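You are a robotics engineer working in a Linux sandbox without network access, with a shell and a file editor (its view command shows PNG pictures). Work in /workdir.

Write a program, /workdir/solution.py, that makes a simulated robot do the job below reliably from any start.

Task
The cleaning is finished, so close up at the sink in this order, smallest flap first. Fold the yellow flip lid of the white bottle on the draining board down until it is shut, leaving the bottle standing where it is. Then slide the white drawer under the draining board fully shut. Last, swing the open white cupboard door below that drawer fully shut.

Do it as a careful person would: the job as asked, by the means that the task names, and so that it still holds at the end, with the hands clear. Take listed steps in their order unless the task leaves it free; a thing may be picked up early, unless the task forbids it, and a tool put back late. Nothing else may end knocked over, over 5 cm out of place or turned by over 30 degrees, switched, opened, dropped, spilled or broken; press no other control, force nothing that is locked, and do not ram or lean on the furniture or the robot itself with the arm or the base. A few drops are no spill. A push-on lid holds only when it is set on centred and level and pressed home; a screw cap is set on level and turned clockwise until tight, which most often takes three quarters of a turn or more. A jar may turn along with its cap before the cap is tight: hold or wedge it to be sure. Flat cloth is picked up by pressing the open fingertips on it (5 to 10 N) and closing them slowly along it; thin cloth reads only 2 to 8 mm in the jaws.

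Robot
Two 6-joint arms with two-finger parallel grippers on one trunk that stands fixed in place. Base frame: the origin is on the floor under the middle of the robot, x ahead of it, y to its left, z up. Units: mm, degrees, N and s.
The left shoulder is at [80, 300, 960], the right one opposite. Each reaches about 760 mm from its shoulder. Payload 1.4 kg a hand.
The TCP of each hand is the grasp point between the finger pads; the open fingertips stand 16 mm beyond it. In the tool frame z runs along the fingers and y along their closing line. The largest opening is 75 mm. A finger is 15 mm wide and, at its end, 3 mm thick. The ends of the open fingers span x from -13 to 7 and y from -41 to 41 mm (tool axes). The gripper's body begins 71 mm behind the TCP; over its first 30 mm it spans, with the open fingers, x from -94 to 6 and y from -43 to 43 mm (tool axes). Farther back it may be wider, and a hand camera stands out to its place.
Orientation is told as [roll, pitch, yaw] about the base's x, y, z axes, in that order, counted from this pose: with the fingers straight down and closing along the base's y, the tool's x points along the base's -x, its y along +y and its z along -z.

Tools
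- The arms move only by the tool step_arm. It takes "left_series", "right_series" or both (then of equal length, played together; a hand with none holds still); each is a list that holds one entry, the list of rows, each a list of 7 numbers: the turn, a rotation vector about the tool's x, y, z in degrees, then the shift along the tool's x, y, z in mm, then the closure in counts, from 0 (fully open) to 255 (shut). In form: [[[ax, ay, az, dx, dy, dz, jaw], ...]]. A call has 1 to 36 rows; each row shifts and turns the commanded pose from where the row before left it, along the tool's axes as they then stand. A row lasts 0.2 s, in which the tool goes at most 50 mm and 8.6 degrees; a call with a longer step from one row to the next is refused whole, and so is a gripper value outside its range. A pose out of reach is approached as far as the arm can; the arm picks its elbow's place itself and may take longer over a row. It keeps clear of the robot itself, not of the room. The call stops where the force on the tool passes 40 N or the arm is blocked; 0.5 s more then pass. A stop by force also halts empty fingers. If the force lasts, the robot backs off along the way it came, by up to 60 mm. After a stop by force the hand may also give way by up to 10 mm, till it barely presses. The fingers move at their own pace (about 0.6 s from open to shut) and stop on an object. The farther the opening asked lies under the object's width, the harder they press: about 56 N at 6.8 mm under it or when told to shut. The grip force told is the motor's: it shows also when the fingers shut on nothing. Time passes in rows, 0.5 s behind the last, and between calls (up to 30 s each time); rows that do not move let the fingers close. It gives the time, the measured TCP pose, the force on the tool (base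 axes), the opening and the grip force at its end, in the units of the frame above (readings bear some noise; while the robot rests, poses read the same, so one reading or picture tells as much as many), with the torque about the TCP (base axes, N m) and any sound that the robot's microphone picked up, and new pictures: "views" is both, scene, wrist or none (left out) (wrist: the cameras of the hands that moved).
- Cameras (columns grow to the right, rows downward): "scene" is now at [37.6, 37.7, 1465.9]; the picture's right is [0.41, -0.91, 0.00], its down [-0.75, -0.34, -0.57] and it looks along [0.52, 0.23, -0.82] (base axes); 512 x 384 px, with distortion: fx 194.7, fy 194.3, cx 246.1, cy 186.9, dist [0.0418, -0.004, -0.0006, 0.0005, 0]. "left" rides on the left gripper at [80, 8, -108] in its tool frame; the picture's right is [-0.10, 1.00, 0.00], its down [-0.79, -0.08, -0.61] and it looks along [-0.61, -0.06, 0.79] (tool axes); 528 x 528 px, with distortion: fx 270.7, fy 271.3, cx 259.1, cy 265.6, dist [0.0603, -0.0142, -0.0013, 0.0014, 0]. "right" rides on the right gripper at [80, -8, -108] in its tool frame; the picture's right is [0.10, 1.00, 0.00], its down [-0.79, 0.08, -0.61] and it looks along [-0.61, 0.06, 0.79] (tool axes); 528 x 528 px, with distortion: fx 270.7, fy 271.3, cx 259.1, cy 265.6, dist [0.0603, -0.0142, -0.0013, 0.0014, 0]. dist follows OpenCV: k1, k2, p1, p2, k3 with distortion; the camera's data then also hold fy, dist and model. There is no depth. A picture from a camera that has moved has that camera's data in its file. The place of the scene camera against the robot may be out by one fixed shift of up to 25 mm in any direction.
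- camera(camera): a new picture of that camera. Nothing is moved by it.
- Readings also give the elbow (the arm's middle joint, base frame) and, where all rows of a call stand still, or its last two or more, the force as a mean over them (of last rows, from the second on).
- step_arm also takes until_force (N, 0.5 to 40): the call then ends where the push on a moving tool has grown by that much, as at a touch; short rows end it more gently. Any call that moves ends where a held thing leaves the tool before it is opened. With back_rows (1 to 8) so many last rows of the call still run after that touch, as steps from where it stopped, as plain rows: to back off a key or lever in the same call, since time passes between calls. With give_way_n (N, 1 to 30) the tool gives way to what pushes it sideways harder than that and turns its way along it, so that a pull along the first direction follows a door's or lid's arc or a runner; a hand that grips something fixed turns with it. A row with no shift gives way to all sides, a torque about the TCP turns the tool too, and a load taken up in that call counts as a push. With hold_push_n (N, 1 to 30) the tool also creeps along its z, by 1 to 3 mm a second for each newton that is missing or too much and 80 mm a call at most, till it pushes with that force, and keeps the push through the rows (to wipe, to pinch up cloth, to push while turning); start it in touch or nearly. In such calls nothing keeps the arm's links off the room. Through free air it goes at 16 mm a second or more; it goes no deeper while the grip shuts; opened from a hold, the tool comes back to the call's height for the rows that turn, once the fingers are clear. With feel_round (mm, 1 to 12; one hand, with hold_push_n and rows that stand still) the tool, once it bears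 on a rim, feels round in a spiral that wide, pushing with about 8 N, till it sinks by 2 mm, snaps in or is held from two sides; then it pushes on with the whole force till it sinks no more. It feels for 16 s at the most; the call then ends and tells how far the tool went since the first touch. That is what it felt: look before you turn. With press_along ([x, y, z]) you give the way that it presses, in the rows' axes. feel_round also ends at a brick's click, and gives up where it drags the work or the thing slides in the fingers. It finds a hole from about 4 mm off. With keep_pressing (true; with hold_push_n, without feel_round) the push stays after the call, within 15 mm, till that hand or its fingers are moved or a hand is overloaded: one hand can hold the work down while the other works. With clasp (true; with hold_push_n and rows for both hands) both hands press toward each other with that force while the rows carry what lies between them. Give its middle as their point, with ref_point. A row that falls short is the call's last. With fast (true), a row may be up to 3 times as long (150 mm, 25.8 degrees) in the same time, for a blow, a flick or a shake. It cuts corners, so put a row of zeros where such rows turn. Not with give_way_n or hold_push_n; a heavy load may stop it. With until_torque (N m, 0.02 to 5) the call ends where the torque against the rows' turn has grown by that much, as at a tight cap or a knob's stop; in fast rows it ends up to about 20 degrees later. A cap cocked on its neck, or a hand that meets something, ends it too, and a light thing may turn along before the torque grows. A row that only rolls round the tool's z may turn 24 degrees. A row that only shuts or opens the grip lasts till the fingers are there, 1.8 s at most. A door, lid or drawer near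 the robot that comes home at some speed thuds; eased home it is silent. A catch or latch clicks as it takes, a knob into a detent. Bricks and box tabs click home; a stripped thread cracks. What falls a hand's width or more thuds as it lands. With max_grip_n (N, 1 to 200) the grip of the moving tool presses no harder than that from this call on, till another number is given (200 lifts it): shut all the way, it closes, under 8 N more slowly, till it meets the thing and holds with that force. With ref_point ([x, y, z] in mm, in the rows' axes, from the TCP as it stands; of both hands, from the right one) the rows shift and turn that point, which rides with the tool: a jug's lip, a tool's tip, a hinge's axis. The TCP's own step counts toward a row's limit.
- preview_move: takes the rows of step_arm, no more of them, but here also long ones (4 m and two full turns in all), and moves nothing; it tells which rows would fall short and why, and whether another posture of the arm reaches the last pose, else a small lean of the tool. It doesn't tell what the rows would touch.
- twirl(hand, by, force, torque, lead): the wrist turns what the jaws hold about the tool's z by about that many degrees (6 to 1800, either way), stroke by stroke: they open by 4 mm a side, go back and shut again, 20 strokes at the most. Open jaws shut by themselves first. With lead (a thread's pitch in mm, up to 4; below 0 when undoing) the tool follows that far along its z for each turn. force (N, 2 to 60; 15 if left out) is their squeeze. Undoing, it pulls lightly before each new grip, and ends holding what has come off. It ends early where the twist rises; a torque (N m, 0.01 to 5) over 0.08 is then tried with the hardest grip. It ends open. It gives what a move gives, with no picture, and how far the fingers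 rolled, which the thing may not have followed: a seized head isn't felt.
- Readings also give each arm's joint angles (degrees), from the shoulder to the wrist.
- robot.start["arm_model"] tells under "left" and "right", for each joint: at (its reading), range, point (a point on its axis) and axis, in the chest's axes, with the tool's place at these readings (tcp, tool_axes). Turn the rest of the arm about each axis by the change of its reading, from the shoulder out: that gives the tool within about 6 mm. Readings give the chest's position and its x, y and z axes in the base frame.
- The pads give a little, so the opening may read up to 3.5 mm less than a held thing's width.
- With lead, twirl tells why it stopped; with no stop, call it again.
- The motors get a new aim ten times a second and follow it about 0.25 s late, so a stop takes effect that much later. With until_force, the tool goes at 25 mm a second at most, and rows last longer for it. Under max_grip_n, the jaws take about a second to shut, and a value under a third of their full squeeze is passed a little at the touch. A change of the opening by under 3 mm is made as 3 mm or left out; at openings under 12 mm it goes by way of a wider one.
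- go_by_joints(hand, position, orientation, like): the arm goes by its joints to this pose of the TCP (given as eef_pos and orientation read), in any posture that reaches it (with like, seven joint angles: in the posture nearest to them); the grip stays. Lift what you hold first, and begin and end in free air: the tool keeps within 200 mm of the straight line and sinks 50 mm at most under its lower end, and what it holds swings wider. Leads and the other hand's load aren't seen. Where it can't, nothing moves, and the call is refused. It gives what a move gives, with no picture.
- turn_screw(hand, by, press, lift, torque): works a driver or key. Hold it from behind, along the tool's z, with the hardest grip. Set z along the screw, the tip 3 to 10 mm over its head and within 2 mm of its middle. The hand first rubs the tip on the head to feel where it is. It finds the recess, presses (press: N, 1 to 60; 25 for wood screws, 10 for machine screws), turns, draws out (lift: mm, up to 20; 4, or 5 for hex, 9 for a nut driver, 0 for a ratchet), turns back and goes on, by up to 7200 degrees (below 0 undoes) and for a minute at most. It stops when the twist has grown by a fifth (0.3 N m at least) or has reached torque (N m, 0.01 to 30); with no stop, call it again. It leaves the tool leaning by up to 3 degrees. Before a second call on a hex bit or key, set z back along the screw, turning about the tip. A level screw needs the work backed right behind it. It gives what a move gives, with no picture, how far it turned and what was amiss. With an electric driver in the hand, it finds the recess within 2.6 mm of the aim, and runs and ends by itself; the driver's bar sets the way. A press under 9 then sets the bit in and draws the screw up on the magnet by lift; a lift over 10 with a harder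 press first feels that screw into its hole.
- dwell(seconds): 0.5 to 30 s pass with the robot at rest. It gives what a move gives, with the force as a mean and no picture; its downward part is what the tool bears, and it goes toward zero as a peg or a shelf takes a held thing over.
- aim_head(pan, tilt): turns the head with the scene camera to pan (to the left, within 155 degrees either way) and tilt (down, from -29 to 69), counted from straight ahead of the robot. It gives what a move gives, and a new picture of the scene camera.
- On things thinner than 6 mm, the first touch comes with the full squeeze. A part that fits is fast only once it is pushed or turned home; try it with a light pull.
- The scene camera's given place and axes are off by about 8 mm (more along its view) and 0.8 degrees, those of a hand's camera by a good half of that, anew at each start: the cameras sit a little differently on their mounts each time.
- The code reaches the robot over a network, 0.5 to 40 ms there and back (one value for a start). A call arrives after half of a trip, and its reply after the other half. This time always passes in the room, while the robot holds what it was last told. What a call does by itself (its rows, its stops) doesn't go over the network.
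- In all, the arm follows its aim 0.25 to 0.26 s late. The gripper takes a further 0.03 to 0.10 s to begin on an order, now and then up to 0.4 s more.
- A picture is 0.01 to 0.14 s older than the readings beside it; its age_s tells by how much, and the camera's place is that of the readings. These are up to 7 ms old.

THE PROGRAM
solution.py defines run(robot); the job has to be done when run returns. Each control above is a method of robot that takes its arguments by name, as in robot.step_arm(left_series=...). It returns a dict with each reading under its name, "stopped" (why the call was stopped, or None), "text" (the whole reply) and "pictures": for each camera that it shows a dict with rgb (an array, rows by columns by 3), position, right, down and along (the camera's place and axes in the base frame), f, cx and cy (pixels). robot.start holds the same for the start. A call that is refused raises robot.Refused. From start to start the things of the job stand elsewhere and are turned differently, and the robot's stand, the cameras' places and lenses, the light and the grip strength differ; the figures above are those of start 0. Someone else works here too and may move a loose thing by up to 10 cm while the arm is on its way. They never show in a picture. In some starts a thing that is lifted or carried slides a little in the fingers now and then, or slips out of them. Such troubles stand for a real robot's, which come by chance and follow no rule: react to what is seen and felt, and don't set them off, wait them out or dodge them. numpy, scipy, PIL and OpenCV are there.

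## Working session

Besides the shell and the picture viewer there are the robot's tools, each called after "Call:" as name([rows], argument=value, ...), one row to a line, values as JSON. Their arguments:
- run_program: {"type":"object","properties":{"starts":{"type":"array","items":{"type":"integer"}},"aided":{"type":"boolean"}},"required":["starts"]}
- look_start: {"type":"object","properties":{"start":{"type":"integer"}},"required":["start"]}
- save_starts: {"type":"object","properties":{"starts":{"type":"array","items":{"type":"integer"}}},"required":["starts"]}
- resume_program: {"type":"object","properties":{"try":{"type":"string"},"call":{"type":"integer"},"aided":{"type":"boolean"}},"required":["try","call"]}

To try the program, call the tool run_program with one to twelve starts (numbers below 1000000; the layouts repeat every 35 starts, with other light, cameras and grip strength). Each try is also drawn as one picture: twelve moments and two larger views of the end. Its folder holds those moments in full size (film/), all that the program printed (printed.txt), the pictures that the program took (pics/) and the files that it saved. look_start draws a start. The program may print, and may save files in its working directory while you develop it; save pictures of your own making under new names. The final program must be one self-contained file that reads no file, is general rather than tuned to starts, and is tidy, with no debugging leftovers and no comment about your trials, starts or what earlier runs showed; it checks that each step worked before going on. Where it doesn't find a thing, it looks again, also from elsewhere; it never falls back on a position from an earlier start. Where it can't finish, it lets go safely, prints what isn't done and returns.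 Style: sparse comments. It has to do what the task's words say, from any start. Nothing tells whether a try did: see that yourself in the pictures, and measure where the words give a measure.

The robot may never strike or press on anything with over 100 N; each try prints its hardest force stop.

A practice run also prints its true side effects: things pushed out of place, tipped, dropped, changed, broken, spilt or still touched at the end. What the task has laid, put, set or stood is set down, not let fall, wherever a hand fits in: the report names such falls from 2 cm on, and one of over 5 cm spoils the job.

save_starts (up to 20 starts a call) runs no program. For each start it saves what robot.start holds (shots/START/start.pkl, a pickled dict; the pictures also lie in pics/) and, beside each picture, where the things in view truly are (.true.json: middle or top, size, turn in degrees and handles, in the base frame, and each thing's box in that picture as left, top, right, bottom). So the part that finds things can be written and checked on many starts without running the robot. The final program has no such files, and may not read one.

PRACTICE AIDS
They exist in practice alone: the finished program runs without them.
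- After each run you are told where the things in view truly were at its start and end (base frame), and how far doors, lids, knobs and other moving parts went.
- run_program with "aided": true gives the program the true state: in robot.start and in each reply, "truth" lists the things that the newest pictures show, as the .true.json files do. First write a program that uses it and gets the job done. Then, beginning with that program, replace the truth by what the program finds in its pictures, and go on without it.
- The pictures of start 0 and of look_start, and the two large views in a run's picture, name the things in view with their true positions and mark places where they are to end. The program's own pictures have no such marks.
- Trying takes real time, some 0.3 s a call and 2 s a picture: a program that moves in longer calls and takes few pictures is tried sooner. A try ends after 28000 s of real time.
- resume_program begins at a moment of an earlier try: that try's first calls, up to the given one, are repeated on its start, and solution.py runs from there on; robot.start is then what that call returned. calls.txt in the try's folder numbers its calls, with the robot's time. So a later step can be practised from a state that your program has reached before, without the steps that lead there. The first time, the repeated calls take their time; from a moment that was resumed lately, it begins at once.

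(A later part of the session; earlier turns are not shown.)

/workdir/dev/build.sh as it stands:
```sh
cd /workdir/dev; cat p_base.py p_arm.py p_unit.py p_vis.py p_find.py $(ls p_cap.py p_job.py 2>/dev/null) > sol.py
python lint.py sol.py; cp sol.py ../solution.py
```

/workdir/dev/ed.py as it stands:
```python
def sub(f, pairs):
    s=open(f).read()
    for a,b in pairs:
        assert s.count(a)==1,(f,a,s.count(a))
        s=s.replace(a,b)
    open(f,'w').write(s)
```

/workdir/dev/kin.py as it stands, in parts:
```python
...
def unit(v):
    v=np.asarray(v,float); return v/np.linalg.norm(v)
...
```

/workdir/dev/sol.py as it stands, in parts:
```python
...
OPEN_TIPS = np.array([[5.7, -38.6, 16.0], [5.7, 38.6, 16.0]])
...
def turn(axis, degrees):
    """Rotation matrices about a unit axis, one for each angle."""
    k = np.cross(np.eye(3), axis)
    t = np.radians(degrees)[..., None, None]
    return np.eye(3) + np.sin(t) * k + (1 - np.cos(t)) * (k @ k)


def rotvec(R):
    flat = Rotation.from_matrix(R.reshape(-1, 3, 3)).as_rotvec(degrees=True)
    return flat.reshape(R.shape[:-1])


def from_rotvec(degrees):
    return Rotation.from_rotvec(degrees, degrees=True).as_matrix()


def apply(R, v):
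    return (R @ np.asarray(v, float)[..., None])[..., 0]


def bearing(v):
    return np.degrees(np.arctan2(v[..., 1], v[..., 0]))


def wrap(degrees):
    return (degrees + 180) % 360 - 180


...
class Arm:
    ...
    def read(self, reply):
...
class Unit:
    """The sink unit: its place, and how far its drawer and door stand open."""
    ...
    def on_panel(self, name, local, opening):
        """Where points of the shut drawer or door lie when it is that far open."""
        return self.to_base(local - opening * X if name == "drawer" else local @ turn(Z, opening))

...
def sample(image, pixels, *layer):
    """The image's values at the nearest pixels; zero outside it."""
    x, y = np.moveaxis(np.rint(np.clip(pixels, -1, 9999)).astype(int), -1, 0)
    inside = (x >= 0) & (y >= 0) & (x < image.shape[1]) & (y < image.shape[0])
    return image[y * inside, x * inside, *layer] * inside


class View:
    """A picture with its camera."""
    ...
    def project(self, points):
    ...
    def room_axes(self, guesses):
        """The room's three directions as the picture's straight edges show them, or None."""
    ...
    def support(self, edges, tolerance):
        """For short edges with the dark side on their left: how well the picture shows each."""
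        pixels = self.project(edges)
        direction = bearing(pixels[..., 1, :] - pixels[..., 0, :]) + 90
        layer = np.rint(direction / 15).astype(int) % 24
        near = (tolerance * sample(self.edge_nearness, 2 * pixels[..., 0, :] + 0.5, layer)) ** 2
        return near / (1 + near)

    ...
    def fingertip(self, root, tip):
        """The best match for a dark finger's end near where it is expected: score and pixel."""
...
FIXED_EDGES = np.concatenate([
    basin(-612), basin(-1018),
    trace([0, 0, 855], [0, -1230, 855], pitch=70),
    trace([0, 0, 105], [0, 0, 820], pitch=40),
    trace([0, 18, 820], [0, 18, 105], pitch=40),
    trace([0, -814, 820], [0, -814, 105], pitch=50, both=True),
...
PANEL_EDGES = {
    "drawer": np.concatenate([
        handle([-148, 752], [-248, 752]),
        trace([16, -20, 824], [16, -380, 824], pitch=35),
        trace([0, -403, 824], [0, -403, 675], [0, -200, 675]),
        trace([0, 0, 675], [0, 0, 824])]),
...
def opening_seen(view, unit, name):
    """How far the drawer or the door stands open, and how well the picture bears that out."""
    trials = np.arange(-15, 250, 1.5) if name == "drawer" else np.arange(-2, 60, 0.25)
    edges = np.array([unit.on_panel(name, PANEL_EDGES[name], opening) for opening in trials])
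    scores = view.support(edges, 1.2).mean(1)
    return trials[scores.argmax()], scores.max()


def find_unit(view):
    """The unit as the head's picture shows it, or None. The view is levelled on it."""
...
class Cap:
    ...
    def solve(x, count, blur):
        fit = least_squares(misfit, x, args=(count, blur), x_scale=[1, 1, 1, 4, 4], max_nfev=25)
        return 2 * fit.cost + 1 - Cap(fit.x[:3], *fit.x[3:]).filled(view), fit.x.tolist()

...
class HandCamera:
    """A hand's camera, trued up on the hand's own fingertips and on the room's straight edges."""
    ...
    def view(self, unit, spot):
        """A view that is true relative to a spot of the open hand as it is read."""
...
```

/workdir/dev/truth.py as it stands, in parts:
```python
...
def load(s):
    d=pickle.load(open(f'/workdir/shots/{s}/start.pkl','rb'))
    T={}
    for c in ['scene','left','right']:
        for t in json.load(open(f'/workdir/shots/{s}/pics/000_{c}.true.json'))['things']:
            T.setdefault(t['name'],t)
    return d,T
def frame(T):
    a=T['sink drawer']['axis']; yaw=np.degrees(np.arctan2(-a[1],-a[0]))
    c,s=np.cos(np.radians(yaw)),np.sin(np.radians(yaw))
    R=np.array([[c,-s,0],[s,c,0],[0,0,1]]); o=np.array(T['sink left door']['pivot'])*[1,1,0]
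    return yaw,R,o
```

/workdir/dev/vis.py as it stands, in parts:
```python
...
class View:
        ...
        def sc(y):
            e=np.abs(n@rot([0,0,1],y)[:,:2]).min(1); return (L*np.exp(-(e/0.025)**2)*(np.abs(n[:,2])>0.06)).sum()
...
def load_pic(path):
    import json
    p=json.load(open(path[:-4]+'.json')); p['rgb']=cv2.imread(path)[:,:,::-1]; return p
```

```bash
cd /workdir/dev; grep -n "class HandCamera" -A48 p_*.py | grep -n "DEV\|class"; grep -n "def match_head_to_hand" -A12 p_job.py; grep -n "note(" p_*.py | cut -c1-170; python - <<'P'
import pickle,numpy as np
rows=pickle.load(open('tips4.pkl','rb'))
used=[(d,h,log) for d,h,log in rows if len(log)>=4]
for k in range(4):
    s=np.sort([log[k][0] for d,h,log in used]); print('after',k+1,'pictures, of',len(s),': lowest',np.round(s[:8],2),'pct',np.round(np.percentile(s,[10,50]),2))
sh=np.array([log[-1][2] for d,h,log in rows if log[-1][0]>0.85]); al=sh@np.array([-.61,0,.79]); print('along view sd',al.std(),np.sort(np.abs(al))[-6:])
P
```

```text
1:p_job.py:3:class HandCamera:
26:p_job.py-28-        note('calib', arm.hand, self.shift, np.array(scores) * 100) #DEV
279:    def match_head_to_hand(self):
280-        """Takes out the head camera's shift, from where it and the hand see the cap."""
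281-        cap = find_cap(self.survey(), self.unit)
282-        if cap and np.linalg.norm((self.cap.top - cap.top)[:2]) < 45:
283-            shift = (self.cap.top - cap.top) * [1, 1, 0]
284-            self.head_shift += shift
285-            self.unit.origin += shift
286-            note('head shift', shift, self.unit.origin) #DEV
287-
288-    def push(self, panel, force):
289-        """Eases the panel home with the shut fingertips, and returns what was heard."""
290-        opening, inward = panel.opening(), self.unit.R[:, 0]
291-        for _, arm, choice in panel.plans(self.arms, self.unit.bottles(self.cap))[:6]:
p_arm.py:156:        note('   step', len(rows), self.reply["stopped"], [(k, v) for k, v in self.reply.items() if "short" in k]) if self.reply["stopped"] or any("short" in
p_arm.py:171:        note('anchor refused') #DEV
p_arm.py:189:            note('     settle', miss, 'model', self.fk(self.q)[0] - self.p, 'aim q', self.ik(*aim)[0][1:4], 'q', self.q[1:4], 'F', self.force) #DEV
p_arm.py:204:        note('   travel', self.hand, self.p - self.aim[0]) #DEV
p_base.py:87:def note(*a): print(*[round(float(x), 2) if isinstance(x, (float, np.floating)) else x for x in a], file=open('log.txt', 'a')) #DEV
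p_job.py:28:        note('calib', arm.hand, self.shift, np.array(scores) * 100) #DEV
p_job.py:129:            note('unit', unit and (unit.origin[:2], round(unit.yaw.item(), 1), unit.drawer.item(), unit.door.item()), view.fits[0][:4]) #DEV
p_job.py:145:                note(' cap', cap.top, wrap(cap.heading - self.unit.yaw), cap.angle, cap.misfit) #DEV
p_job.py:173:        note(' look', cap.top, 'hd', wrap(cap.heading - self.unit.yaw), 'ang', cap.angle, 'mis', cap.misfit, 'pad', plan.pad_on(cap), 'dip', -np.degrees(np.a
p_job.py:192:            note('plan', plan.arm.hand, 'slant', wrap(bearing(plan.R[:, 2]) - self.cap.heading), 'dip', -np.degrees(np.arcsin(plan.R[2, 2])), plan.short) #DE
p_job.py:242:                note('press', force, plan.arm.heard, plan.pad_on(self.cap)) #DEV
p_job.py:253:            note('lift', lift, plan.pad_on(self.cap), arm.p - start) #DEV
p_job.py:286:            note('head shift', shift, self.unit.origin) #DEV
p_job.py:296:        note('push', panel.name, arm.hand, choice, force) #DEV
p_job.py:300:        note('   main', self.unit.to_local(arm.tip), arm.force @ self.unit.R, arm.heard, TRUE(arm.reply)) #DEV
p_job.py:307:            note('  ', standoff, self.unit.to_local(arm.tip), arm.force @ self.unit.R, arm.heard, TRUE(arm.reply)) #DEV
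p_job.py:331:                note("Setback:", trouble) #DEV
after 1 pictures, of 142 : lowest [0.53 0.56 0.56 0.56 0.56 0.56 0.57 0.58] pct [0.61 0.83]
after 2 pictures, of 142 : lowest [0.69 0.71 0.72 0.72 0.77 0.85 0.86 0.86] pct [0.88 0.92]
after 3 pictures, of 142 : lowest [0.77 0.86 0.86 0.87 0.87 0.87 0.88 0.88] pct [0.9  0.93]
after 4 pictures, of 142 : lowest [0.87 0.87 0.87 0.87 0.88 0.88 0.88 0.89] pct [0.91 0.93]
along view sd 5.331599431133486 [11.43038601 11.44888569 12.62258177 13.08434978 13.4678088  22.52035764]
```

```bash
cd /workdir/dev; cat tunit.py; cat vis.py | head -30; ls ../shots | wc -l; nproc
```

```text
from sol import *; import truth,time,glob,pickle
from vis import load_pic
np.set_printoptions(precision=1,suppress=True,linewidth=200)
items=[(s,f'../shots/{s}/pics/000_scene.png') for s in range(35)]+[(s,f) for s in (24,8,12) for f in sorted(glob.glob(f'../runs/009_start{s}/pics/*scene.png'))[1:]]
out=[]
for s,f in items:
    d,T=truth.load(s); yaw,S,o=truth.frame(T); t=time.time()
    v=View(load_pic(f)); p0=v.position.copy(); u=find_unit(v)
    print(s,'yaw %.1f'%(u.yaw-yaw),(u.origin-o)@S,'dz %.0f'%(v.position-p0)[2],'%.2f'%v.fits[0][0],['%.2f %.0f'%(a,b) for a,b in v.fits if b>50][:1],'%.1fs'%(time.time()-t),*['%.1f %.2f |'%opening_seen(v,u,n) for n in ('drawer','door')])
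    out.append((s,f,u.origin,u.yaw,v.position,v.R,(u.origin-o)@S,(v.position-p0)[2]))
pickle.dump(out,open('fits.pkl','wb'))
import cv2, numpy as np
from kin import *
class View:
    def __init__(s,pic):
        s.rgb=np.ascontiguousarray(pic['rgb'],np.uint8)
        s.pos=np.array(pic['position'],float)
        s.R=Rot.from_matrix(np.array([pic['right'],pic['down'],pic['along']],float).T).as_matrix()
        s.K=np.array([[pic['f'],0,pic['cx']],[0,pic.get('fy',pic['f']),pic['cy']],[0,0,1.]])
        s.dist=np.array(pic.get('dist',[0]*5),float)
        s.gray=cv2.cvtColor(s.rgb,cv2.COLOR_RGB2GRAY)
    def project(s,P):
        c=(np.asarray(P,float)-s.pos)@s.R
        z=np.maximum(c[...,2],1e-3); x=c[...,0]/z; y=c[...,1]/z
        r2=np.minimum(x*x+y*y,4); k1,k2,p1,p2,k3=s.dist
        g=1+r2*(k1+r2*(k2+r2*k3))
        xd=x*g+2*p1*x*y+p2*(r2+2*x*x); yd=y*g+p1*(r2+2*y*y)+2*p2*x*y
        return np.stack([xd*s.K[0,0]+s.K[0,2],yd*s.K[1,1]+s.K[1,2]],-1)
    def rays(s,px):
        n=cv2.undistortPoints(np.asarray(px,float).reshape(-1,1,2),s.K,s.dist).reshape(-1,2)
        d=np.c_[n,np.ones(len(n))]@s.R.T
        return d/np.linalg.norm(d,axis=1,keepdims=True)
    def on_plane(s,px,n,off):
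        d=s.rays(px); n=np.asarray(n,float)
        return s.pos+d*((off-s.pos@n)/(d@n))[:,None]
    def lines(s):
        big=cv2.resize(s.gray,None,fx=2,fy=2,interpolation=cv2.INTER_CUBIC)
        seg=cv2.createLineSegmentDetector(cv2.LSD_REFINE_STD,0.7).detect(big)[0].reshape(-1,4)/2-0.25
        L=np.hypot(*(seg[:,:2]-seg[:,2:]).T); seg,L=seg[L>10],L[L>10]
        n=np.cross(s.rays(seg[:,:2]),s.rays(seg[:,2:]))
        return n/np.linalg.norm(n,axis=1,keepdims=True),L,seg
35
2
```

```bash
cd /workdir/dev; cat > thead.py <<'P'
from sol import *; import truth,time,glob,pickle,re,sys,os
from vis import load_pic
from multiprocessing import Pool
np.set_printoptions(precision=1,suppress=True,linewidth=200)
def one(d):
    cv2.setNumThreads(1)
    s=int(re.search(r'start(\d+)',d)[1]); fs=sorted(glob.glob(d+'/pics/*scene.png'))
    if len(fs)<2: return None
    _,T=truth.load(s%35); yaw,S,o=truth.frame(T)
    v=View(load_pic(fs[1])); p0=v.position.copy(); u=find_unit(v)
    if u is None: return (s,fs[1],None)
    return (s,fs[1],np.r_[(u.origin-o)[:2],(p0-v.position)[2]],v.fits[0][0])
if __name__=='__main__':
    ds=[d for d in sorted(glob.glob('../runs/0*_start*')) if int(d[8:11])>=26]
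    out=[r for r in Pool(2).map(one,ds) if r]
    pickle.dump(out,open('head.pkl','wb'))
    print(len(out),'missed',[r[:2] for r in out if r[2] is None])
    E=np.array([r[2] for r in out if r[2] is not None])
    print('mean',E.mean(0),'sd',E.std(0)); print('xy',np.sort(np.linalg.norm(E[:,:2],axis=1))[-8:],'z',np.sort(np.abs(E[:,2]))[-8:])
    print('score',np.sort([r[3] for r in out if r[2] is not None])[:6]*100)
P
OMP_NUM_THREADS=1 OPENBLAS_NUM_THREADS=1 timeout 560 python thead.py
```

```text
74 missed [(1016, '../runs/027_start1016/pics/006_scene.png'), (1012, '../runs/032_start1012/pics/006_scene.png'), (1034, '../runs/033_start1034/pics/006_scene.png'), (2005, '../runs/034_start2005/pics/006_scene.png'), (2022, '../runs/035_start2022/pics/006_scene.png')]
mean [3.8 5.  2.1] sd [15.4 13.3  6.9]
xy [28.1 28.8 28.8 29.9 30.3 31.1 32.  35.7] z [10.5 11.  12.  13.  13.  14.5 17.5 19. ]
score [16000 16100 16500 16500 16600 16700]
```

```bash
cd /workdir; python - <<'P'
import glob,itertools,re,json
for d in sorted(glob.glob('runs/0*_start*')):
    if int(d[5:8])<26: continue
    try: L=[l.split()[-1] for l in open(d+'/calls.txt') if l.strip()]
    except: continue
    g=[len(list(v)) for k,v in itertools.groupby(L) if k=='aim_head']
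    s=int(re.search(r'start(\d+)',d)[1])
    if g and (max(g)>1 or len(g)>4): print(d,'layout',s%35,g)
P
sed -n '/^def find_unit/,/^RING/p' dev/p_find.py dev/p_vis.py | grep -n DEV
```

```text
runs/026_start1007 layout 27 [1, 1, 1, 1, 1]
runs/027_start1012 layout 32 [1, 4, 1, 1, 1]
runs/027_start1016 layout 1 [2, 2, 2, 2]
runs/031_start1012 layout 32 [1, 3, 1, 1, 1]
runs/032_start1012 layout 32 [2, 1, 1, 1]
runs/033_start1034 layout 19 [2, 2, 2, 2]
runs/034_start2005 layout 10 [4, 4, 2, 2]
runs/035_start2022 layout 27 [4, 4, 2, 2]
runs/036_start2030 layout 0 [1, 2, 2]
10:    view.fits = [] #DEV
27:            view.fits.append(np.r_[100 * np.array([scores.max() + drawer_score + door_score, scores.max(), drawer_score, door_score]), origin].round().astype(int).tolist()) #DEV
30:    view.fits.sort(reverse=True) #DEV
```

```bash
cd /workdir/dev; sed -n '/^def find_unit/,/^    return unit/p' p_*.py; cat > tmiss.py <<'P'
from sol import *; import truth,glob,re,sys
from vis import load_pic
np.set_printoptions(precision=1,suppress=True,linewidth=200)
tiles=[]
for d in sys.argv[1:]:
    s=int(re.search(r'start(\d+)',d)[1]); _,T=truth.load(s%35); yaw,S,o=truth.frame(T)
    for f in sorted(glob.glob('../runs/'+d+'/pics/*scene.png'))[1:5]:
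        v=View(load_pic(f)); u=find_unit(v)
        axes=v.room_axes(turn(Z,np.arange(90.0)))
        R=turn(Z,yaw); steps=np.array(list(itertools.product(range(-3,4),repeat=3))); org=np.array(o,float)*[1,1,0]
        for st,tol in (12,2.5),(4,1.5),(1.5,1):
            tr=org+st*steps@R.T; sc=v.support(tr[:,None,None]+FIXED_EDGES@R.T,tol).mean(1); org=tr[sc.argmax()]
        U=Unit(org,yaw); dr=opening_seen(v,U,'drawer'); do=opening_seen(v,U,'door')
        print(f[8:], 'found' if u else 'MISS', 'yaw err %.1f'%((bearing(axes[:,0])-yaw+45)%90-45), 'at truth: fixed %.2f'%sc.max(),'drawer %.0f %.2f'%dr,'door %.0f %.2f'%do, v.fits[:1])
        im=cv2.resize(v.rgb,None,fx=1,fy=1).copy()
        for E in FIXED_EDGES@R.T+org, U.on_panel('drawer',PANEL_EDGES['drawer'],dr[0]), U.on_panel('door',PANEL_EDGES['door'],do[0]):
            for p,k in zip(v.project(E[:,0]),v.support(E,1.2)):
                if abs(p).max()<2000: cv2.circle(im,tuple(int(round(a)) for a in p),1,(0,255,0) if k>.5 else (255,0,0),-1)
        tiles.append(im)
rows=[np.hstack(tiles[i:i+4]) for i in range(0,len(tiles),4)]
cv2.imwrite('v_miss.png',np.vstack(rows[:2])[...,::-1])
P
python tmiss.py 034_start2005 035_start2022 027_start1016 033_start1034 032_start1012 027_start1012
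```

```text
def find_unit(view):
    """The unit as the head's picture shows it, or None. The view is levelled on it."""
    axes = view.room_axes(turn(Z, np.arange(90.0)))
    if axes is None:
        return None
    view.R = turn(Z, bearing(axes[:, 0])) @ axes.T @ view.R
    floor = np.array(list(itertools.product(range(250, 1001, 20), range(-500, 1301, 20), [0])))
    steps = np.array(list(itertools.product(range(-3, 4), repeat=3)))
    fits = []
    view.fits = [] #DEV
    for yaw in wrap(bearing(axes[:, 0]) + np.arange(0, 360, 90)):
        R = turn(Z, yaw)
        if R[:, 0] @ view.R[:, 2] < -0.2:
            continue
        edges, origins = FIXED_EDGES @ R.T, floor @ R.T + view.position * [1, 1, 0]
        rough = view.support(origins[:, None, None] + edges, 4).mean(1)
        for _ in range(8):
            origin = origins[rough.argmax()]
            rough[np.linalg.norm(origins - origin, axis=1) < 70] = 0
            for step, tolerance in (12, 2.5), (4, 1.5), (1.5, 1.0):
                trials = origin + step * steps @ R.T
                scores = view.support(trials[:, None, None] + edges, tolerance).mean(1)
                origin = trials[scores.argmax()]
            unit = Unit(origin, yaw)
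            unit.drawer, drawer_score = opening_seen(view, unit, "drawer")
            unit.door, door_score = opening_seen(view, unit, "door")
            view.fits.append(np.r_[100 * np.array([scores.max() + drawer_score + door_score, scores.max(), drawer_score, door_score]), origin].round().astype(int).tolist()) #DEV
            if scores.max() > 0.35 and drawer_score > 0.45 and door_score > 0.35:
                fits.append((scores.max() + drawer_score + door_score, unit))
    view.fits.sort(reverse=True) #DEV
    score, unit = max(fits, key=lambda fit: fit[0], default=(0, None))
    if score < 1.45:
        return None
    view.position[2] -= unit.origin[2]
    unit.origin[2] = 0
    return unit
034_start2005/pics/006_scene.png MISS yaw err -0.6 at truth: fixed 0.34 drawer 68 0.71 door 22 0.50 [[120, 42, 48, 29, 1117, 396, 0]]
034_start2005/pics/007_scene.png MISS yaw err -0.7 at truth: fixed 0.38 drawer 60 0.74 door 21 0.57 [[124, 44, 52, 28, 1098, 387, 10]]
034_start2005/pics/008_scene.png MISS yaw err -0.6 at truth: fixed 0.29 drawer 66 0.70 door 22 0.49 [[109, 35, 47, 27, 1176, 421, -32]]
034_start2005/pics/009_scene.png found yaw err -0.6 at truth: fixed 0.41 drawer 58 0.69 door 20 0.52 [[162, 47, 67, 48, 743, 23, -4]]
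035_start2022/pics/006_scene.png MISS yaw err -0.5 at truth: fixed 0.31 drawer 63 0.65 door 21 0.46 [[113, 39, 48, 26, 1100, 431, 14]]
035_start2022/pics/007_scene.png MISS yaw err -0.4 at truth: fixed 0.40 drawer 63 0.68 door 20 0.48 [[121, 42, 50, 28, 1121, 440, 3]]
035_start2022/pics/008_scene.png MISS yaw err -0.5 at truth: fixed 0.26 drawer 68 0.53 door 20 0.37 [[106, 31, 45, 29, 1184, 462, -30]]
035_start2022/pics/009_scene.png found yaw err -0.5 at truth: fixed 0.41 drawer 60 0.66 door 20 0.47 [[157, 47, 67, 43, 748, 72, 4]]
027_start1016/pics/006_scene.png MISS yaw err 0.5 at truth: fixed 0.35 drawer 58 0.65 door 20 0.57 [[118, 38, 50, 30, 1135, 433, -12]]
027_start1016/pics/007_scene.png found yaw err 0.5 at truth: fixed 0.41 drawer 62 0.63 door 20 0.55 [[173, 49, 67, 57, 766, 50, -16]]
027_start1016/pics/045_scene.png MISS yaw err 0.5 at truth: fixed 0.34 drawer 58 0.65 door 20 0.59 [[108, 36, 47, 24, 1133, 428, -14]]
027_start1016/pics/046_scene.png found yaw err 0.5 at truth: fixed 0.42 drawer 63 0.68 door 20 0.56 [[176, 51, 69, 56, 769, 50, -16]]
033_start1034/pics/006_scene.png MISS yaw err 0.5 at truth: fixed 0.37 drawer 62 0.66 door 20 0.48 [[126, 42, 53, 31, 1102, 434, -13]]
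033_start1034/pics/007_scene.png found yaw err 0.5 at truth: fixed 0.46 drawer 63 0.61 door 20 0.48 [[169, 55, 66, 48, 736, 52, -16]]
033_start1034/pics/044_scene.png MISS yaw err 0.5 at truth: fixed 0.38 drawer 62 0.65 door 20 0.46 [[128, 43, 51, 33, 1104, 434, -13]]
033_start1034/pics/045_scene.png found yaw err 0.5 at truth: fixed 0.47 drawer 63 0.65 door 20 0.46 [[166, 55, 66, 46, 736, 52, -18]]
032_start1012/pics/006_scene.png MISS yaw err 0.1 at truth: fixed 0.46 drawer 62 0.73 door 20 0.51 [[107, 39, 43, 25, 505, 858, 14]]
032_start1012/pics/007_scene.png found yaw err 0.2 at truth: fixed 0.60 drawer 62 0.73 door 20 0.56 [[191, 62, 72, 58, 513, 330, 8]]
032_start1012/pics/080_scene.png found yaw err 0.2 at truth: fixed 0.45 drawer 62 0.71 door 20 0.51 [[179, 47, 75, 56, 514, 330, 6]]
032_start1012/pics/097_scene.png found yaw err 0.2 at truth: fixed 0.48 drawer 3 0.63 door 20 0.53 [[172, 50, 64, 59, 512, 330, 7]]
027_start1012/pics/006_scene.png found yaw err 0.2 at truth: fixed 0.46 drawer 63 0.75 door 20 0.56 [[182, 48, 77, 57, 513, 330, 6]]
027_start1012/pics/057_scene.png MISS yaw err 0.2 at truth: fixed 0.46 drawer 62 0.75 door 20 0.57 [[111, 40, 43, 27, 506, 859, 13]]
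027_start1012/pics/058_scene.png found yaw err 0.2 at truth: fixed 0.61 drawer 63 0.72 door 21 0.61 [[196, 63, 71, 62, 513, 330, 8]]
027_start1012/pics/059_scene.png MISS yaw err 0.2 at truth: fixed 0.44 drawer 62 0.73 door 20 0.55 [[110, 39, 46, 26, 506, 859, 12]]
```

View /workdir/dev/v_miss.png

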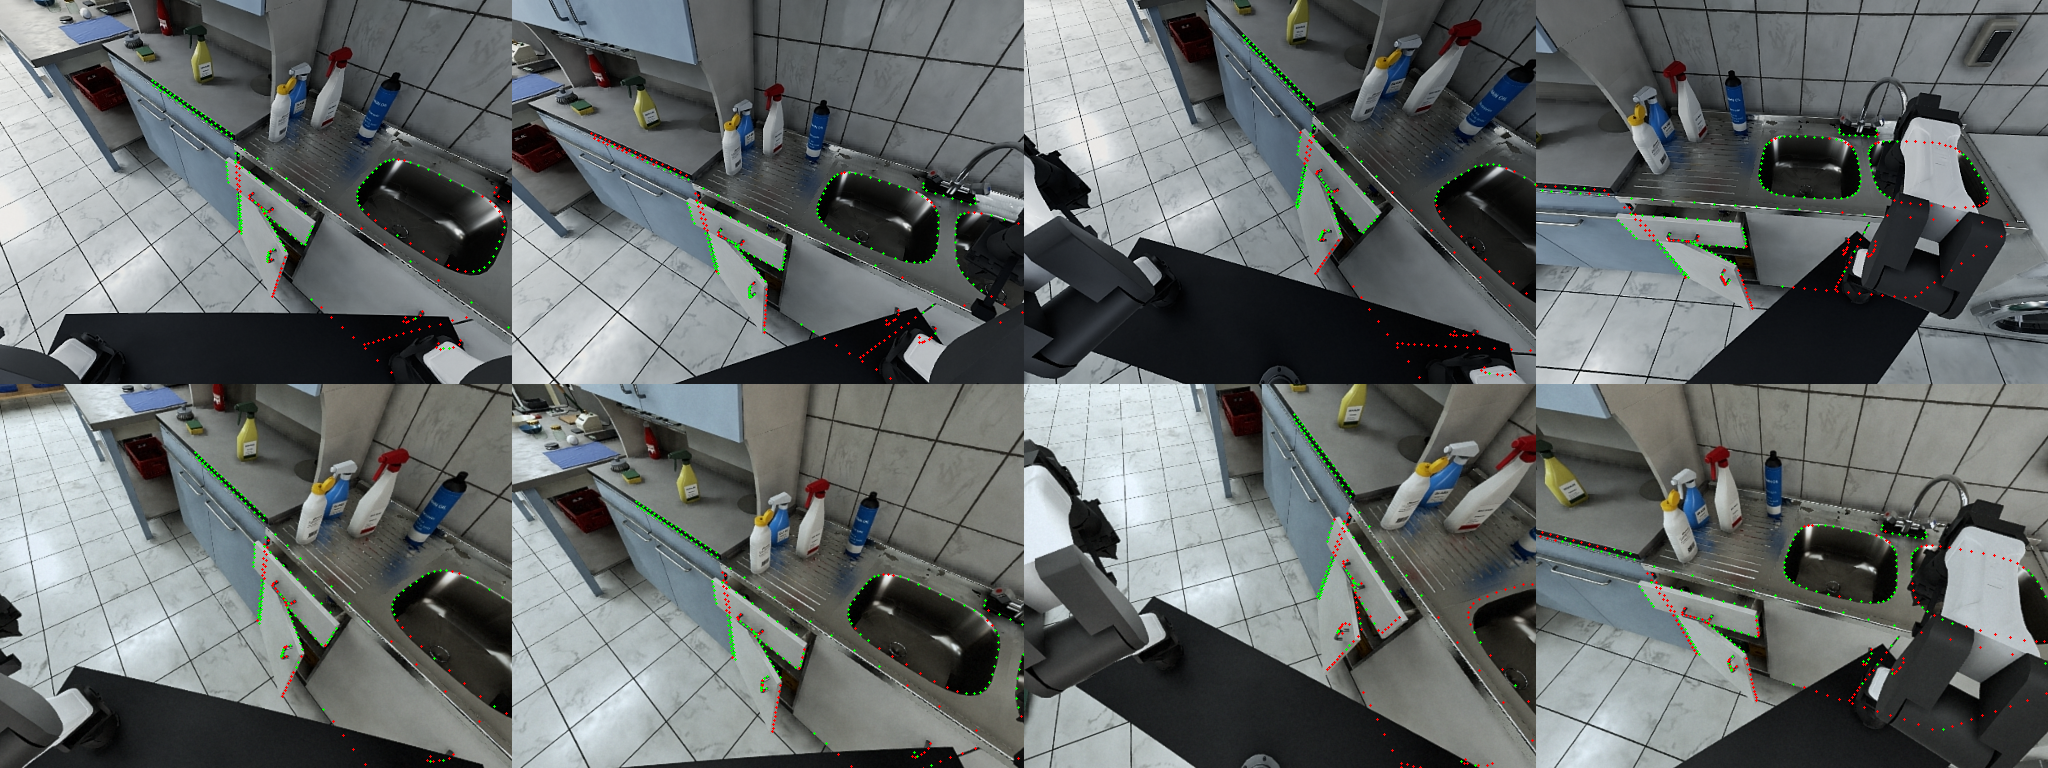

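```bash
cd /workdir/dev; cat > trough.py <<'P'
from sol import *; import truth,glob,re,sys,pickle
from vis import load_pic
from multiprocessing import Pool
floor = np.array(list(itertools.product(range(250, 1001, 20), range(-500, 1301, 20), [0])))
NAMES=[]
def one(f):
    cv2.setNumThreads(1)
    s=int(re.search(r'start(\d+)',f)[1]); _,T=truth.load(s%35); yaw0,S,o=truth.frame(T)
    v=View(load_pic(f)); axes=v.room_axes(turn(Z,np.arange(90.0)))
    if axes is None: return f,None
    v.R=turn(Z,bearing(axes[:,0]))@axes.T@v.R
    yaws=wrap(bearing(axes[:,0])+np.arange(0,360,90)); yaw=yaws[np.abs(wrap(yaws-yaw0)).argmin()]
    R=turn(Z,yaw); edges,origins=FIXED_EDGES@R.T,floor@R.T+v.position*[1,1,0]
    E=origins[:,None,None]+edges
    ins=sample(np.ones_like(v.gray),v.project(E[...,0,:])).mean(1)
    s4=v.support(E,4).mean(1); s2=v.support(E,2.5).mean(1); fl=v.support(E[...,::-1,:]*2-E[...,1:,:],4).mean(1) if 0 else None
    Ef=np.stack([E[...,0,:],2*E[...,0,:]-E[...,1,:]],-2); fl=v.support(Ef,4).mean(1)
    out={}
    for name,r in {'plain':s4,'k.3':s4/(ins+.3),'k.1':s4/(ins+.1),'sub.3':s4-.3*ins,'sub.4':s4-.4*ins,'t2.5':s2,'t2.5k.3':s2/(ins+.3),'t2.5sub.2':s2-.2*ins,'flip':s4-fl,'flip.5':s4-.5*fl,'flip.8':s4-.8*fl}.items():
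        r=r.copy(); rank=99
        for k in range(40):
            c=origins[r.argmax()]; r[np.linalg.norm(origins-c,axis=1)<70]=-9
            if np.abs((c-o)@R)[:2].max()<55: rank=k; break
        out[name]=rank
    return f,out
if __name__=='__main__':
    fs=[f for d in sorted(glob.glob('../runs/0*_start*')) if int(d[8:11])>=26 for f in sorted(glob.glob(d+'/pics/*scene.png'))[1:]]
    pickle.dump(fs,open('headfiles.pkl','wb'))
    res=Pool(2).map(one,fs); print(len(res),[f for f,o in res if o is None])
    res=[(f,o) for f,o in res if o]
    for n in res[0][1]:
        r=np.array([o[n] for f,o in res]); print('%-10s'%n,'first',(r==0).sum(),'<3',(r<3).sum(),'<8',(r<8).sum(),'worst',np.sort(r)[-8:])
P
OMP_NUM_THREADS=1 OPENBLAS_NUM_THREADS=1 timeout 570 python trough.py
```

```text
330 []
plain      first 238 <3 273 <8 302 worst [35 35 36 38 38 38 99 99]
k.3        first 305 <3 328 <8 330 worst [1 1 1 1 1 2 3 3]
k.1        first 312 <3 328 <8 330 worst [1 1 1 1 2 2 3 3]
sub.3      first 274 <3 311 <8 330 worst [4 4 5 5 5 5 6 6]
sub.4      first 284 <3 325 <8 330 worst [2 2 2 3 3 3 3 4]
t2.5       first 250 <3 302 <8 318 worst [15 15 15 16 18 20 20 25]
t2.5k.3    first 317 <3 328 <8 330 worst [1 1 1 1 2 2 3 3]
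t2.5sub.2  first 272 <3 319 <8 330 worst [3 3 3 3 3 3 4 4]
flip       first 289 <3 316 <8 327 worst [ 4  5  6  7  7 14 15 15]
flip.5     first 250 <3 308 <8 314 worst [13 13 13 15 18 18 23 24]
flip.8     first 284 <3 312 <8 329 worst [ 5  5  5  6  7  7  7 14]
```

```bash
cd /workdir/dev; cat ed.py; grep -ln "^def find_unit" p_*.py; python - <<'P'
from ed import sub
import glob
f=[p for p in glob.glob('p_*.py') if 'def find_unit' in open(p).read()][0]
sub(f,[("""        rough = view.support(origins[:, None, None] + edges, 4).mean(1)
""","""        placed = origins[:, None, None] + edges
        in_frame = sample(np.ones_like(view.gray), view.project(placed[..., 0, :]))
        rough = view.support(placed, 4).mean(1) / (in_frame.mean(1) + 0.2)
""")])
P
sh build.sh; cp final_v1.py ../solution.py; cat > tfind.py <<'P'
from sol import *; import truth,glob,re,sys,pickle
from vis import load_pic
from multiprocessing import Pool
np.set_printoptions(precision=1,suppress=True,linewidth=200)
def one(a):
    f,off=a; cv2.setNumThreads(1)
    s=int(re.search(r'start(\d+)',f)[1]); _,T=truth.load(s%35); yaw0,S,o=truth.frame(T)
    v=View(load_pic(f)); v.position+=off; u=find_unit(v); F=np.array(v.fits)
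    e=np.linalg.norm(F[:,4:6]-o[:2]-off[:2],axis=1)
    return f,u and (np.linalg.norm((u.origin-o-off)[:2]),u.drawer,u.door),F[e<60][:1],F[e>100][:1]
if __name__=='__main__':
    fs=pickle.load(open('headfiles.pkl','rb'))[::int(sys.argv[1])]; amp=float(sys.argv[2]); rng=np.random.default_rng(1)
    res=Pool(2).map(one,[(f,np.array([0,0,amp*rng.choice([-1,1])])) for f in fs]); pickle.dump(res,open('find.pkl','wb'))
    print(len(res),'missed',sum(r[1] is None for r in res),'wrong',[(r[0],r[1]) for r in res if r[1] and r[1][0]>60])
    for r in res:
        if r[1] is None: print(r[0][8:],r[2],r[3])
    t=np.concatenate([r[2] for r in res]); fa=np.concatenate([r[3] for r in res])
    print('true low',np.sort(t[:,:4],0)[:8].T); print('false high',fa[np.argsort(-fa[:,0])][:5,:4])
    print('drawer',np.unique([r[1][1] for r in res if r[1]],return_counts=True)); print('door',np.unique([round(r[1][2]) for r in res if r[1]],return_counts=True))
P
OMP_NUM_THREADS=1 OPENBLAS_NUM_THREADS=1 timeout 575 python tfind.py 1 0
```

```text
def sub(f, pairs):
    s=open(f).read()
    for a,b in pairs:
        assert s.count(a)==1,(f,a,s.count(a))
        s=s.replace(a,b)
    open(f,'w').write(s)
p_find.py
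330 missed 6 wrong []
035_start2022/pics/006_scene.png [[124  34  55  36 777  72 -22]] [[ 113   39   48   26 1100  431   14]]
035_start2022/pics/008_scene.png [] [[ 106   31   45   29 1184  462  -30]]
035_start2022/pics/055_scene.png [[139  34  60  45 771  70 -20]] [[ 115   40   46   30 1101  431   12]]
035_start2022/pics/057_scene.png [[ 74  22  25  28 744  70 -33]] [[ 112   32   47   33 1099  431   18]]
035_start2022/pics/074_scene.png [[127  38  51  39 779  72 -22]] [[ 115   40   49   26 1139  448   -4]]
035_start2022/pics/090_scene.png [[135  37  59  39 771  71 -16]] [[ 120   40   49   30 1140  449   -5]]
true low [[ 74 124 127 135 139 153 156 157]
 [ 22  34  34  37  37  37  38  39]
 [ 25  51  55  55  56  57  58  58]
 [ 28  36  39  39  40  41  42  42]]
false high [[133  47  38  48]
 [132  47  38  47]
 [132  48  39  45]
 [132  48  36  47]
 [130  49  38  43]]
drawer (array([-6. , -4.5, -3. , -1.5,  0. ,  1.5,  3. ,  4.5, 28.5, 58.5, 60. , 61.5, 63. ]), array([  1,   2,  12,  40,  24,  41,  27,   5,   1,   4,  28, 100,  39]))
door (array([ 0,  1,  2,  3,  4,  5, 20, 21]), array([  8,  24,  23,  10,  10,   1, 170,  78]))
```

```bash
cd /workdir/dev; OMP_NUM_THREADS=1 OPENBLAS_NUM_THREADS=1 timeout 575 python tfind.py 3 30; sed -n 1,50p p_job.py
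```

```text
110 missed 1 wrong []
035_start2022/pics/090_scene.png [[137  37  60  40 770  71  14]] [[ 118   43   42   33 1048  352   20]]
true low [[137 150 152 159 160 161 162 162]
 [ 36  36  37  41  43  46  47  47]
 [ 55  58  58  59  60  61  61  61]
 [ 39  40  42  42  45  45  46  46]]
false high [[129  49  40  40]
 [128  44  36  48]
 [128  39  42  46]
 [127  52  45  31]
 [127  51  45  31]]
drawer (array([-4.5, -3. , -1.5,  0. ,  1.5,  3. ,  4.5, 28.5, 58.5, 60. , 61.5, 63. , 64.5]), array([ 2,  6,  7,  9, 14, 10,  2,  1,  1,  8, 40,  8,  1]))
door (array([ 0,  1,  2,  3,  4, 20, 21]), array([ 5,  9,  8,  1,  3, 53, 30]))


class HandCamera:
    """A hand's camera, trued up on the hand's own fingertips and on the room's straight edges."""

    TILTS = from_rotvec(np.array(list(itertools.product(np.arange(-7.5, 8, 1.5), repeat=3))))

    def __init__(self, arm):
        self.arm, self.shift, self.tilt = arm, None, np.eye(3)
        self.sightings = [(-np.inf, None)] * 2
        self.calibrate(View(arm.reply["pictures"][arm.hand]))

    def calibrate(self, view):
        """Finds the camera's place on its mount from its best sightings of the open fingertips."""
        arm = self.arm
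        if self.shift is not None or arm.reply[f"{arm.hand}_width"] < 74:
            return
        tips = arm.p + OPEN_TIPS @ arm.R.T
        self.sightings = [max(best, view.fingertip(tip - 16 * arm.R[:, 2], tip))
                          for best, tip in zip(self.sightings, tips)]
        scores, pixels = zip(*self.sightings)
        rays = view.rays(pixels)
        across = np.eye(3) - rays[:, :, None] * rays[:, None]
        place = np.linalg.solve(across.sum(0), apply(across, tips).sum(0))
        agree = np.linalg.norm(apply(across, tips - place)) < 2
        if min(scores) > 0.85 and agree and np.linalg.norm(place - view.position) < 20:
            self.shift = (place - view.position) @ arm.R
        note('calib', arm.hand, self.shift, np.array(scores) * 100) #DEV

    def view(self, unit, spot):
        """A view that is true relative to a spot of the open hand as it is read."""
        arm = self.arm
        if arm.jaw != OPEN:
            arm.jaw = OPEN
            arm.step([STILL])
        arm.step([STILL], views="wrist")
        view = View(arm.reply["pictures"][arm.hand])
        self.calibrate(view)
        if self.shift is not None:
            view.position += arm.R @ self.shift
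        axes = view.room_axes(self.TILTS @ unit.R)
        if axes is not None and np.linalg.norm(rotvec(unit.R @ axes.T)) < 10:
            self.tilt = unit.R @ axes.T
        pivot = arm.p + arm.R @ spot
        view.position, view.R = pivot + self.tilt @ (view.position - pivot), self.tilt @ view.R
        return view


# Places of the finger pad as (along the fold, above the collar, drawn back along the fingers).
FAR_LOOKS = [(-20, 30, 150), (10, 70, 160), (-40, 0, 150)]
```

```bash
cd /workdir/dev; cat > ttip5.py <<'P'
from sol import *; import glob,sys,pickle,os
from vis import load_pic
from multiprocessing import Pool
def one(a):
    d,hand=a; cv2.setNumThreads(1)
    fs=sorted(glob.glob(f'{d}/pics/*_{hand}.png'))
    if len(fs)<4: return None
    sg=1 if hand=='left' else -1
    A=Rotation.from_matrix(np.array([[-0.10*sg,1,0],[-.79,-.08*sg,-.61],[-.61,-.06*sg,.79]]).T).as_matrix()
    out=[]
    for f in fs[:12]:
        v=View(load_pic(f)); R=v.R@A.T; p=v.position-R@[80,8*sg,-108]; tips=p+OPEN_TIPS@R.T
        out.append([[s,*px] for s,px in (v.fingertip(t-16*R[:,2],t) for t in tips)])
    return d[8:],hand,np.array(out),v.project(tips)
if __name__=='__main__':
    jobs=[(d,h) for d in sorted(glob.glob('../runs/0*_*')) if int(d[8:11])>=19 for h in ('left','right')]
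    res=[r for r in Pool(2).map(one,jobs) if r]; pickle.dump(res,open('tips5.pkl','wb'))
    good=[];bad=[];off=[]
    for d,h,o,exp in res:
        for k in 0,1:
            b=o[o[:,k,0].argmax(),k]; e=np.linalg.norm(o[:,k,1:]-b[1:],axis=1); off.append(b[1:]-exp[k])
            good+=[(s,d,i) for i,(s,x) in enumerate(zip(o[:,k,0],e)) if x<2.5]; bad+=[(round(s,3),d,h,i,k,round(x,1)) for i,(s,x) in enumerate(zip(o[:,k,0],e)) if x>=2.5]
    print(len(res),len(good),len(bad)); print('good pct',np.round(np.percentile([g[0] for g in good],[1,5,10,25,50]),2))
    for b in sorted(bad)[-10:]: print(*b)
    print('pixel offsets sd',np.std(off,0),'max',np.abs(off).max(0))
    print('lowest best',np.round(np.sort([o[:,:,0].max(0).min() for d,h,o,e in res])[:8],3))
P
OMP_NUM_THREADS=1 timeout 570 python ttip5.py
```

```text
142 1779 813
good pct [0.7 0.8 0.8 0.9 0.9]
0.899 023_start82 left 10 1 7.6
0.899 036_start2025 left 5 0 3.1
0.901 021_start52 left 6 1 6.7
0.901 021_start52 left 7 1 7.1
0.901 035_start2012 left 6 1 3.4
0.904 021_start52 left 5 1 6.7
0.905 033_start1027 left 6 1 8.7
0.91 033_start1027 left 5 1 9.1
0.91 033_start1027 left 7 1 9.1
0.911 033_start1027 left 8 1 9.1
pixel offsets sd [6.2 5.3] max [19.2 16.7]
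lowest best [0.9 0.9 0.9 0.9 0.9 0.9 0.9 0.9]
```

```bash
cd /workdir/dev; python - <<'P'
import pickle,numpy as np
res=pickle.load(open('tips5.pkl','rb')); good=[];bad=[]
for d,h,o,exp in res:
    o=o[:4]
    for k in 0,1:
        b=o[o[:,k,0].argmax(),k]; e=np.linalg.norm(o[:,k,1:]-b[1:],axis=1)
        good+=[s for s,x in zip(o[:,k,0],e) if x<2.5]; bad+=[(round(s,3),d,h,i,k,round(x,1)) for i,(s,x) in enumerate(zip(o[:,k,0],e)) if x>=2.5]
print(len(good),len(bad),np.round(np.percentile(good,[1,5,10,25,50]),3))
for b in sorted(bad)[-10:]: print(*b)
print('far looks, lowest',np.round(np.sort([o[1,:,0].min() for d,h,o,e in res])[:12],2))
for d,h,o,e in sorted(res,key=lambda r:r[2][:2,:,0].max(0).min())[:6]: print(d,h,np.round(o[:5,:,0].T,2).tolist(), np.round(np.linalg.norm(o[:5,:,1:]-o[3,:,1:],axis=-1).T).tolist())
P
```

```text
973 163 [0.706 0.797 0.836 0.892 0.923]
0.828 036_start2025 left 2 0 24.5
0.829 036_start2025 left 3 0 13.0
0.831 026_start1004 right 2 0 24.0
0.832 021_start38 left 2 0 20.1
0.835 021_start56 left 2 0 27.6
0.836 020_start39 left 1 0 30.7
0.836 021_start57 left 3 0 28.3
0.836 022_start68 left 2 0 28.8
0.839 033_start1033 left 2 0 19.1
0.841 021_start55 left 1 1 2.9
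far looks, lowest [0.69 0.7  0.71 0.72 0.72 0.73 0.75 0.75 0.75 0.76 0.77 0.77]
022_start62 right [[0.56, 0.69, 0.77, 0.93, 0.98], [0.9, 0.92, 0.91, 0.88, 0.79]] [[43.0, 26.0, 29.0, 0.0, 1.0], [0.0, 1.0, 0.0, 0.0, 10.0]]
033_start1034 right [[0.58, 0.71, 0.93, 0.84, 0.95], [0.88, 0.93, 0.91, 0.88, 0.88]] [[40.0, 43.0, 0.0, 0.0, 0.0], [0.0, 0.0, 1.0, 0.0, 1.0]]
025_start10 right [[0.56, 0.72, 0.93, 0.82, 0.87], [0.81, 0.91, 0.91, 0.91, 0.91]] [[35.0, 22.0, 1.0, 0.0, 1.0], [0.0, 0.0, 0.0, 0.0, 0.0]]
019_start10 right [[0.56, 0.72, 0.95, 0.93, 0.95], [0.81, 0.91, 0.89, 0.91, 0.91]] [[36.0, 20.0, 0.0, 0.0, 0.0], [0.0, 0.0, 0.0, 0.0, 0.0]]
024_start255 right [[0.63, 0.77, 0.91, 0.8, 0.94], [0.82, 0.92, 0.92, 0.92, 0.91]] [[36.0, 23.0, 0.0, 0.0, 1.0], [0.0, 0.0, 0.0, 0.0, 0.0]]
021_start58 right [[0.96, 0.91, 0.93, 0.87, 0.68], [0.79, 0.85, 0.91, 0.89, 0.77]] [[0.0, 0.0, 0.0, 0.0, 2.0], [53.0, 0.0, 0.0, 0.0, 12.0]]
```

```bash
cd /workdir/dev; grep -n "note(' look'" p_job.py; grep -h "head shift" ../runs/0{2[3-9],3[0-3]}_*/log.txt | python -c "
import sys,re,numpy as np
v=np.array([[float(x) for x in re.findall(r'-?[\d.]+',l)[:2]] for l in sys.stdin]); print(len(v),'head shift',np.round(np.sort(np.linalg.norm(v,axis=1))[-8:]))"; grep -h " look" ../runs/033_start1024/log.txt | head -3
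```

```text
173:        note(' look', cap.top, 'hd', wrap(cap.heading - self.unit.yaw), 'ang', cap.angle, 'mis', cap.misfit, 'pad', plan.pad_on(cap), 'dip', -np.degrees(np.arcsin((self.cameras[plan.arm].tilt @ plan.arm.R)[2, 2])), 'tilt', rotvec(self.cameras[plan.arm].tilt) @ plan.R, TRUE(plan.arm.reply)) #DEV
63 head shift [27. 30. 31. 31. 31. 34. 35. 40.]
 look [ 728.1  200.1 1061.8] hd 89.82 ang 100.2 mis 0.42 pad [-27.7 154.   64.8] dip 13.76 tilt [1.  1.  7.2] 
 look [ 727.5  203.2 1063.7] hd 89.73 ang 100.2 mis 0.95 pad [-61.   47.8  40.3] dip 13.07 tilt [1.1 1.3 7. ] 
 look [ 725.4  203.6 1064.9] hd 89.99 ang 99.63 mis 0.59 pad [-54.1  -0.9  15.3] dip 14.29 tilt [1.2 1.3 7. ] 
```

```bash
cd /workdir/dev; python - <<'P'
import glob,re,numpy as np
out=[]
for f in sorted(glob.glob('../runs/0[23]*_*/log.txt')):
    t=[np.array(m.split(),float) for m in re.findall(r'tilt \[([^\]]*)\]',open(f).read())]
    if t: n=np.linalg.norm(t,axis=1); out.append((n.max(),n.min(),np.median(n),f[8:-8],t[int(n.argmax())]))
print(len(out),np.round(np.percentile([o[0] for o in out],[10,50,90,99]),1))
for o in sorted(out,key=lambda o:-o[0])[:8]: print('%.1f %.1f %.1f'%o[:3],*o[3:])
print('zero tilt at some look:',[o[3] for o in out if o[1]==0])
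P
```

```text
89 [1.3 2.6 4.8 5.6]
7.3 6.9 7.2 033_start1024 [1.  1.  7.2]
5.4 5.0 5.1 027_start1017 [0.7 0.8 5.3]
5.4 4.7 5.1 027_start1012 [ 0.5  5.3 -0.6]
5.3 4.5 5.0 031_start1012 [ 0.1  5.3 -0.2]
5.2 4.7 5.1 032_start1012 [ 0.4  5.2 -0. ]
5.2 5.1 5.1 021_start57 [ 0.5 -1.3 -5. ]
5.0 4.9 4.9 024_start164 [-2.9 -1.2  3.9]
4.9 4.2 4.5 026_start1006 [ 1.6  1.3 -4.5]
zero tilt at some look: []
```

```bash
cd /workdir/dev; python - <<'P'
from ed import sub
sub('p_job.py',[
("np.arange(-7.5, 8, 1.5)","np.arange(-12, 13, 1.5)"),
("self.sightings = [(-np.inf, None)] * 2","self.sightings = [], []"),
("""        self.sightings = [max(best, view.fingertip(tip - 16 * arm.R[:, 2], tip))
                          for best, tip in zip(self.sightings, tips)]
        scores, pixels = zip(*self.sightings)
        rays = view.rays(pixels)
        across = np.eye(3) - rays[:, :, None] * rays[:, None]
        place = np.linalg.solve(across.sum(0), apply(across, tips).sum(0))
        agree = np.linalg.norm(apply(across, tips - place)) < 2
        if min(scores) > 0.85 and agree and np.linalg.norm(place - view.position) < 20:
            self.shift = (place - view.position) @ arm.R
""","""        for seen, tip in zip(self.sightings, tips):
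            seen.append(view.fingertip(tip - 16 * arm.R[:, 2], tip))
        for pair in sorted(itertools.product(*self.sightings), key=min, reverse=True):
            scores, pixels = zip(*pair)
            rays = view.rays(pixels)
            across = np.eye(3) - rays[:, :, None] * rays[:, None]
            place = np.linalg.solve(across.sum(0), apply(across, tips).sum(0))
            agree = np.linalg.norm(apply(across, tips - place)) < 2
            if min(scores) > 0.85 and agree and np.linalg.norm(place - view.position) < 40:
                self.shift = (place - view.position) @ arm.R
                break
"""),
("rotvec(unit.R @ axes.T)) < 10:","rotvec(unit.R @ axes.T)) < 15:"),
("cap.top)[:2]) < 45:","cap.top)[:2]) < 60:"),
])
P
sh build.sh; cp final_v1.py ../solution.py; cat > ttilt.py <<'P'
from sol import *; import truth,glob,re,sys,pickle,time
from vis import load_pic
from multiprocessing import Pool
OLD=from_rotvec(np.array(list(itertools.product(np.arange(-7.5, 8, 1.5), repeat=3))))
def one(f):
    cv2.setNumThreads(1)
    s=int(re.search(r'start(\d+)',f)[1]); _,T=truth.load(s%35); yaw,S,o=truth.frame(T); R=turn(Z,yaw)
    v=View(load_pic(f)); a=v.room_axes(OLD@R); t=time.time(); b=v.room_axes(HandCamera.TILTS@R); t=time.time()-t
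    if a is None or b is None: return f,None,t
    rng=np.random.default_rng(s); k=rng.normal(size=3); K=from_rotvec(k/np.linalg.norm(k)*8); v.R=K@v.R; c=v.room_axes(HandCamera.TILTS@R)
    return f,(np.linalg.norm(rotvec(a@b.T)),np.linalg.norm(rotvec(R@b.T)),np.linalg.norm(rotvec(K@a@c.T))),t
if __name__=='__main__':
    fs=[f for d in sorted(glob.glob('../runs/0*_start*')) if int(d[8:11])>=33 for h in ('left','right') for f in sorted(glob.glob(f'{d}/pics/*_{h}.png'))[1:7]]
    res=Pool(2).map(one,fs); print(len(res),'none',sum(r[1] is None for r in res),'time',np.mean([r[2] for r in res]))
    A=np.array([r[1] for r in res if r[1]]); print(np.round(np.sort(A,0)[-6:].T,2))
P
OMP_NUM_THREADS=1 OPENBLAS_NUM_THREADS=1 timeout 570 python ttilt.py
```

```text
278 none 0 time 0.11439142210020435
[[0.  0.  0.  0.  0.  0. ]
 [7.  7.  7.  7.1 7.1 7.2]
 [0.  0.  0.  0.  0.  0. ]]
```

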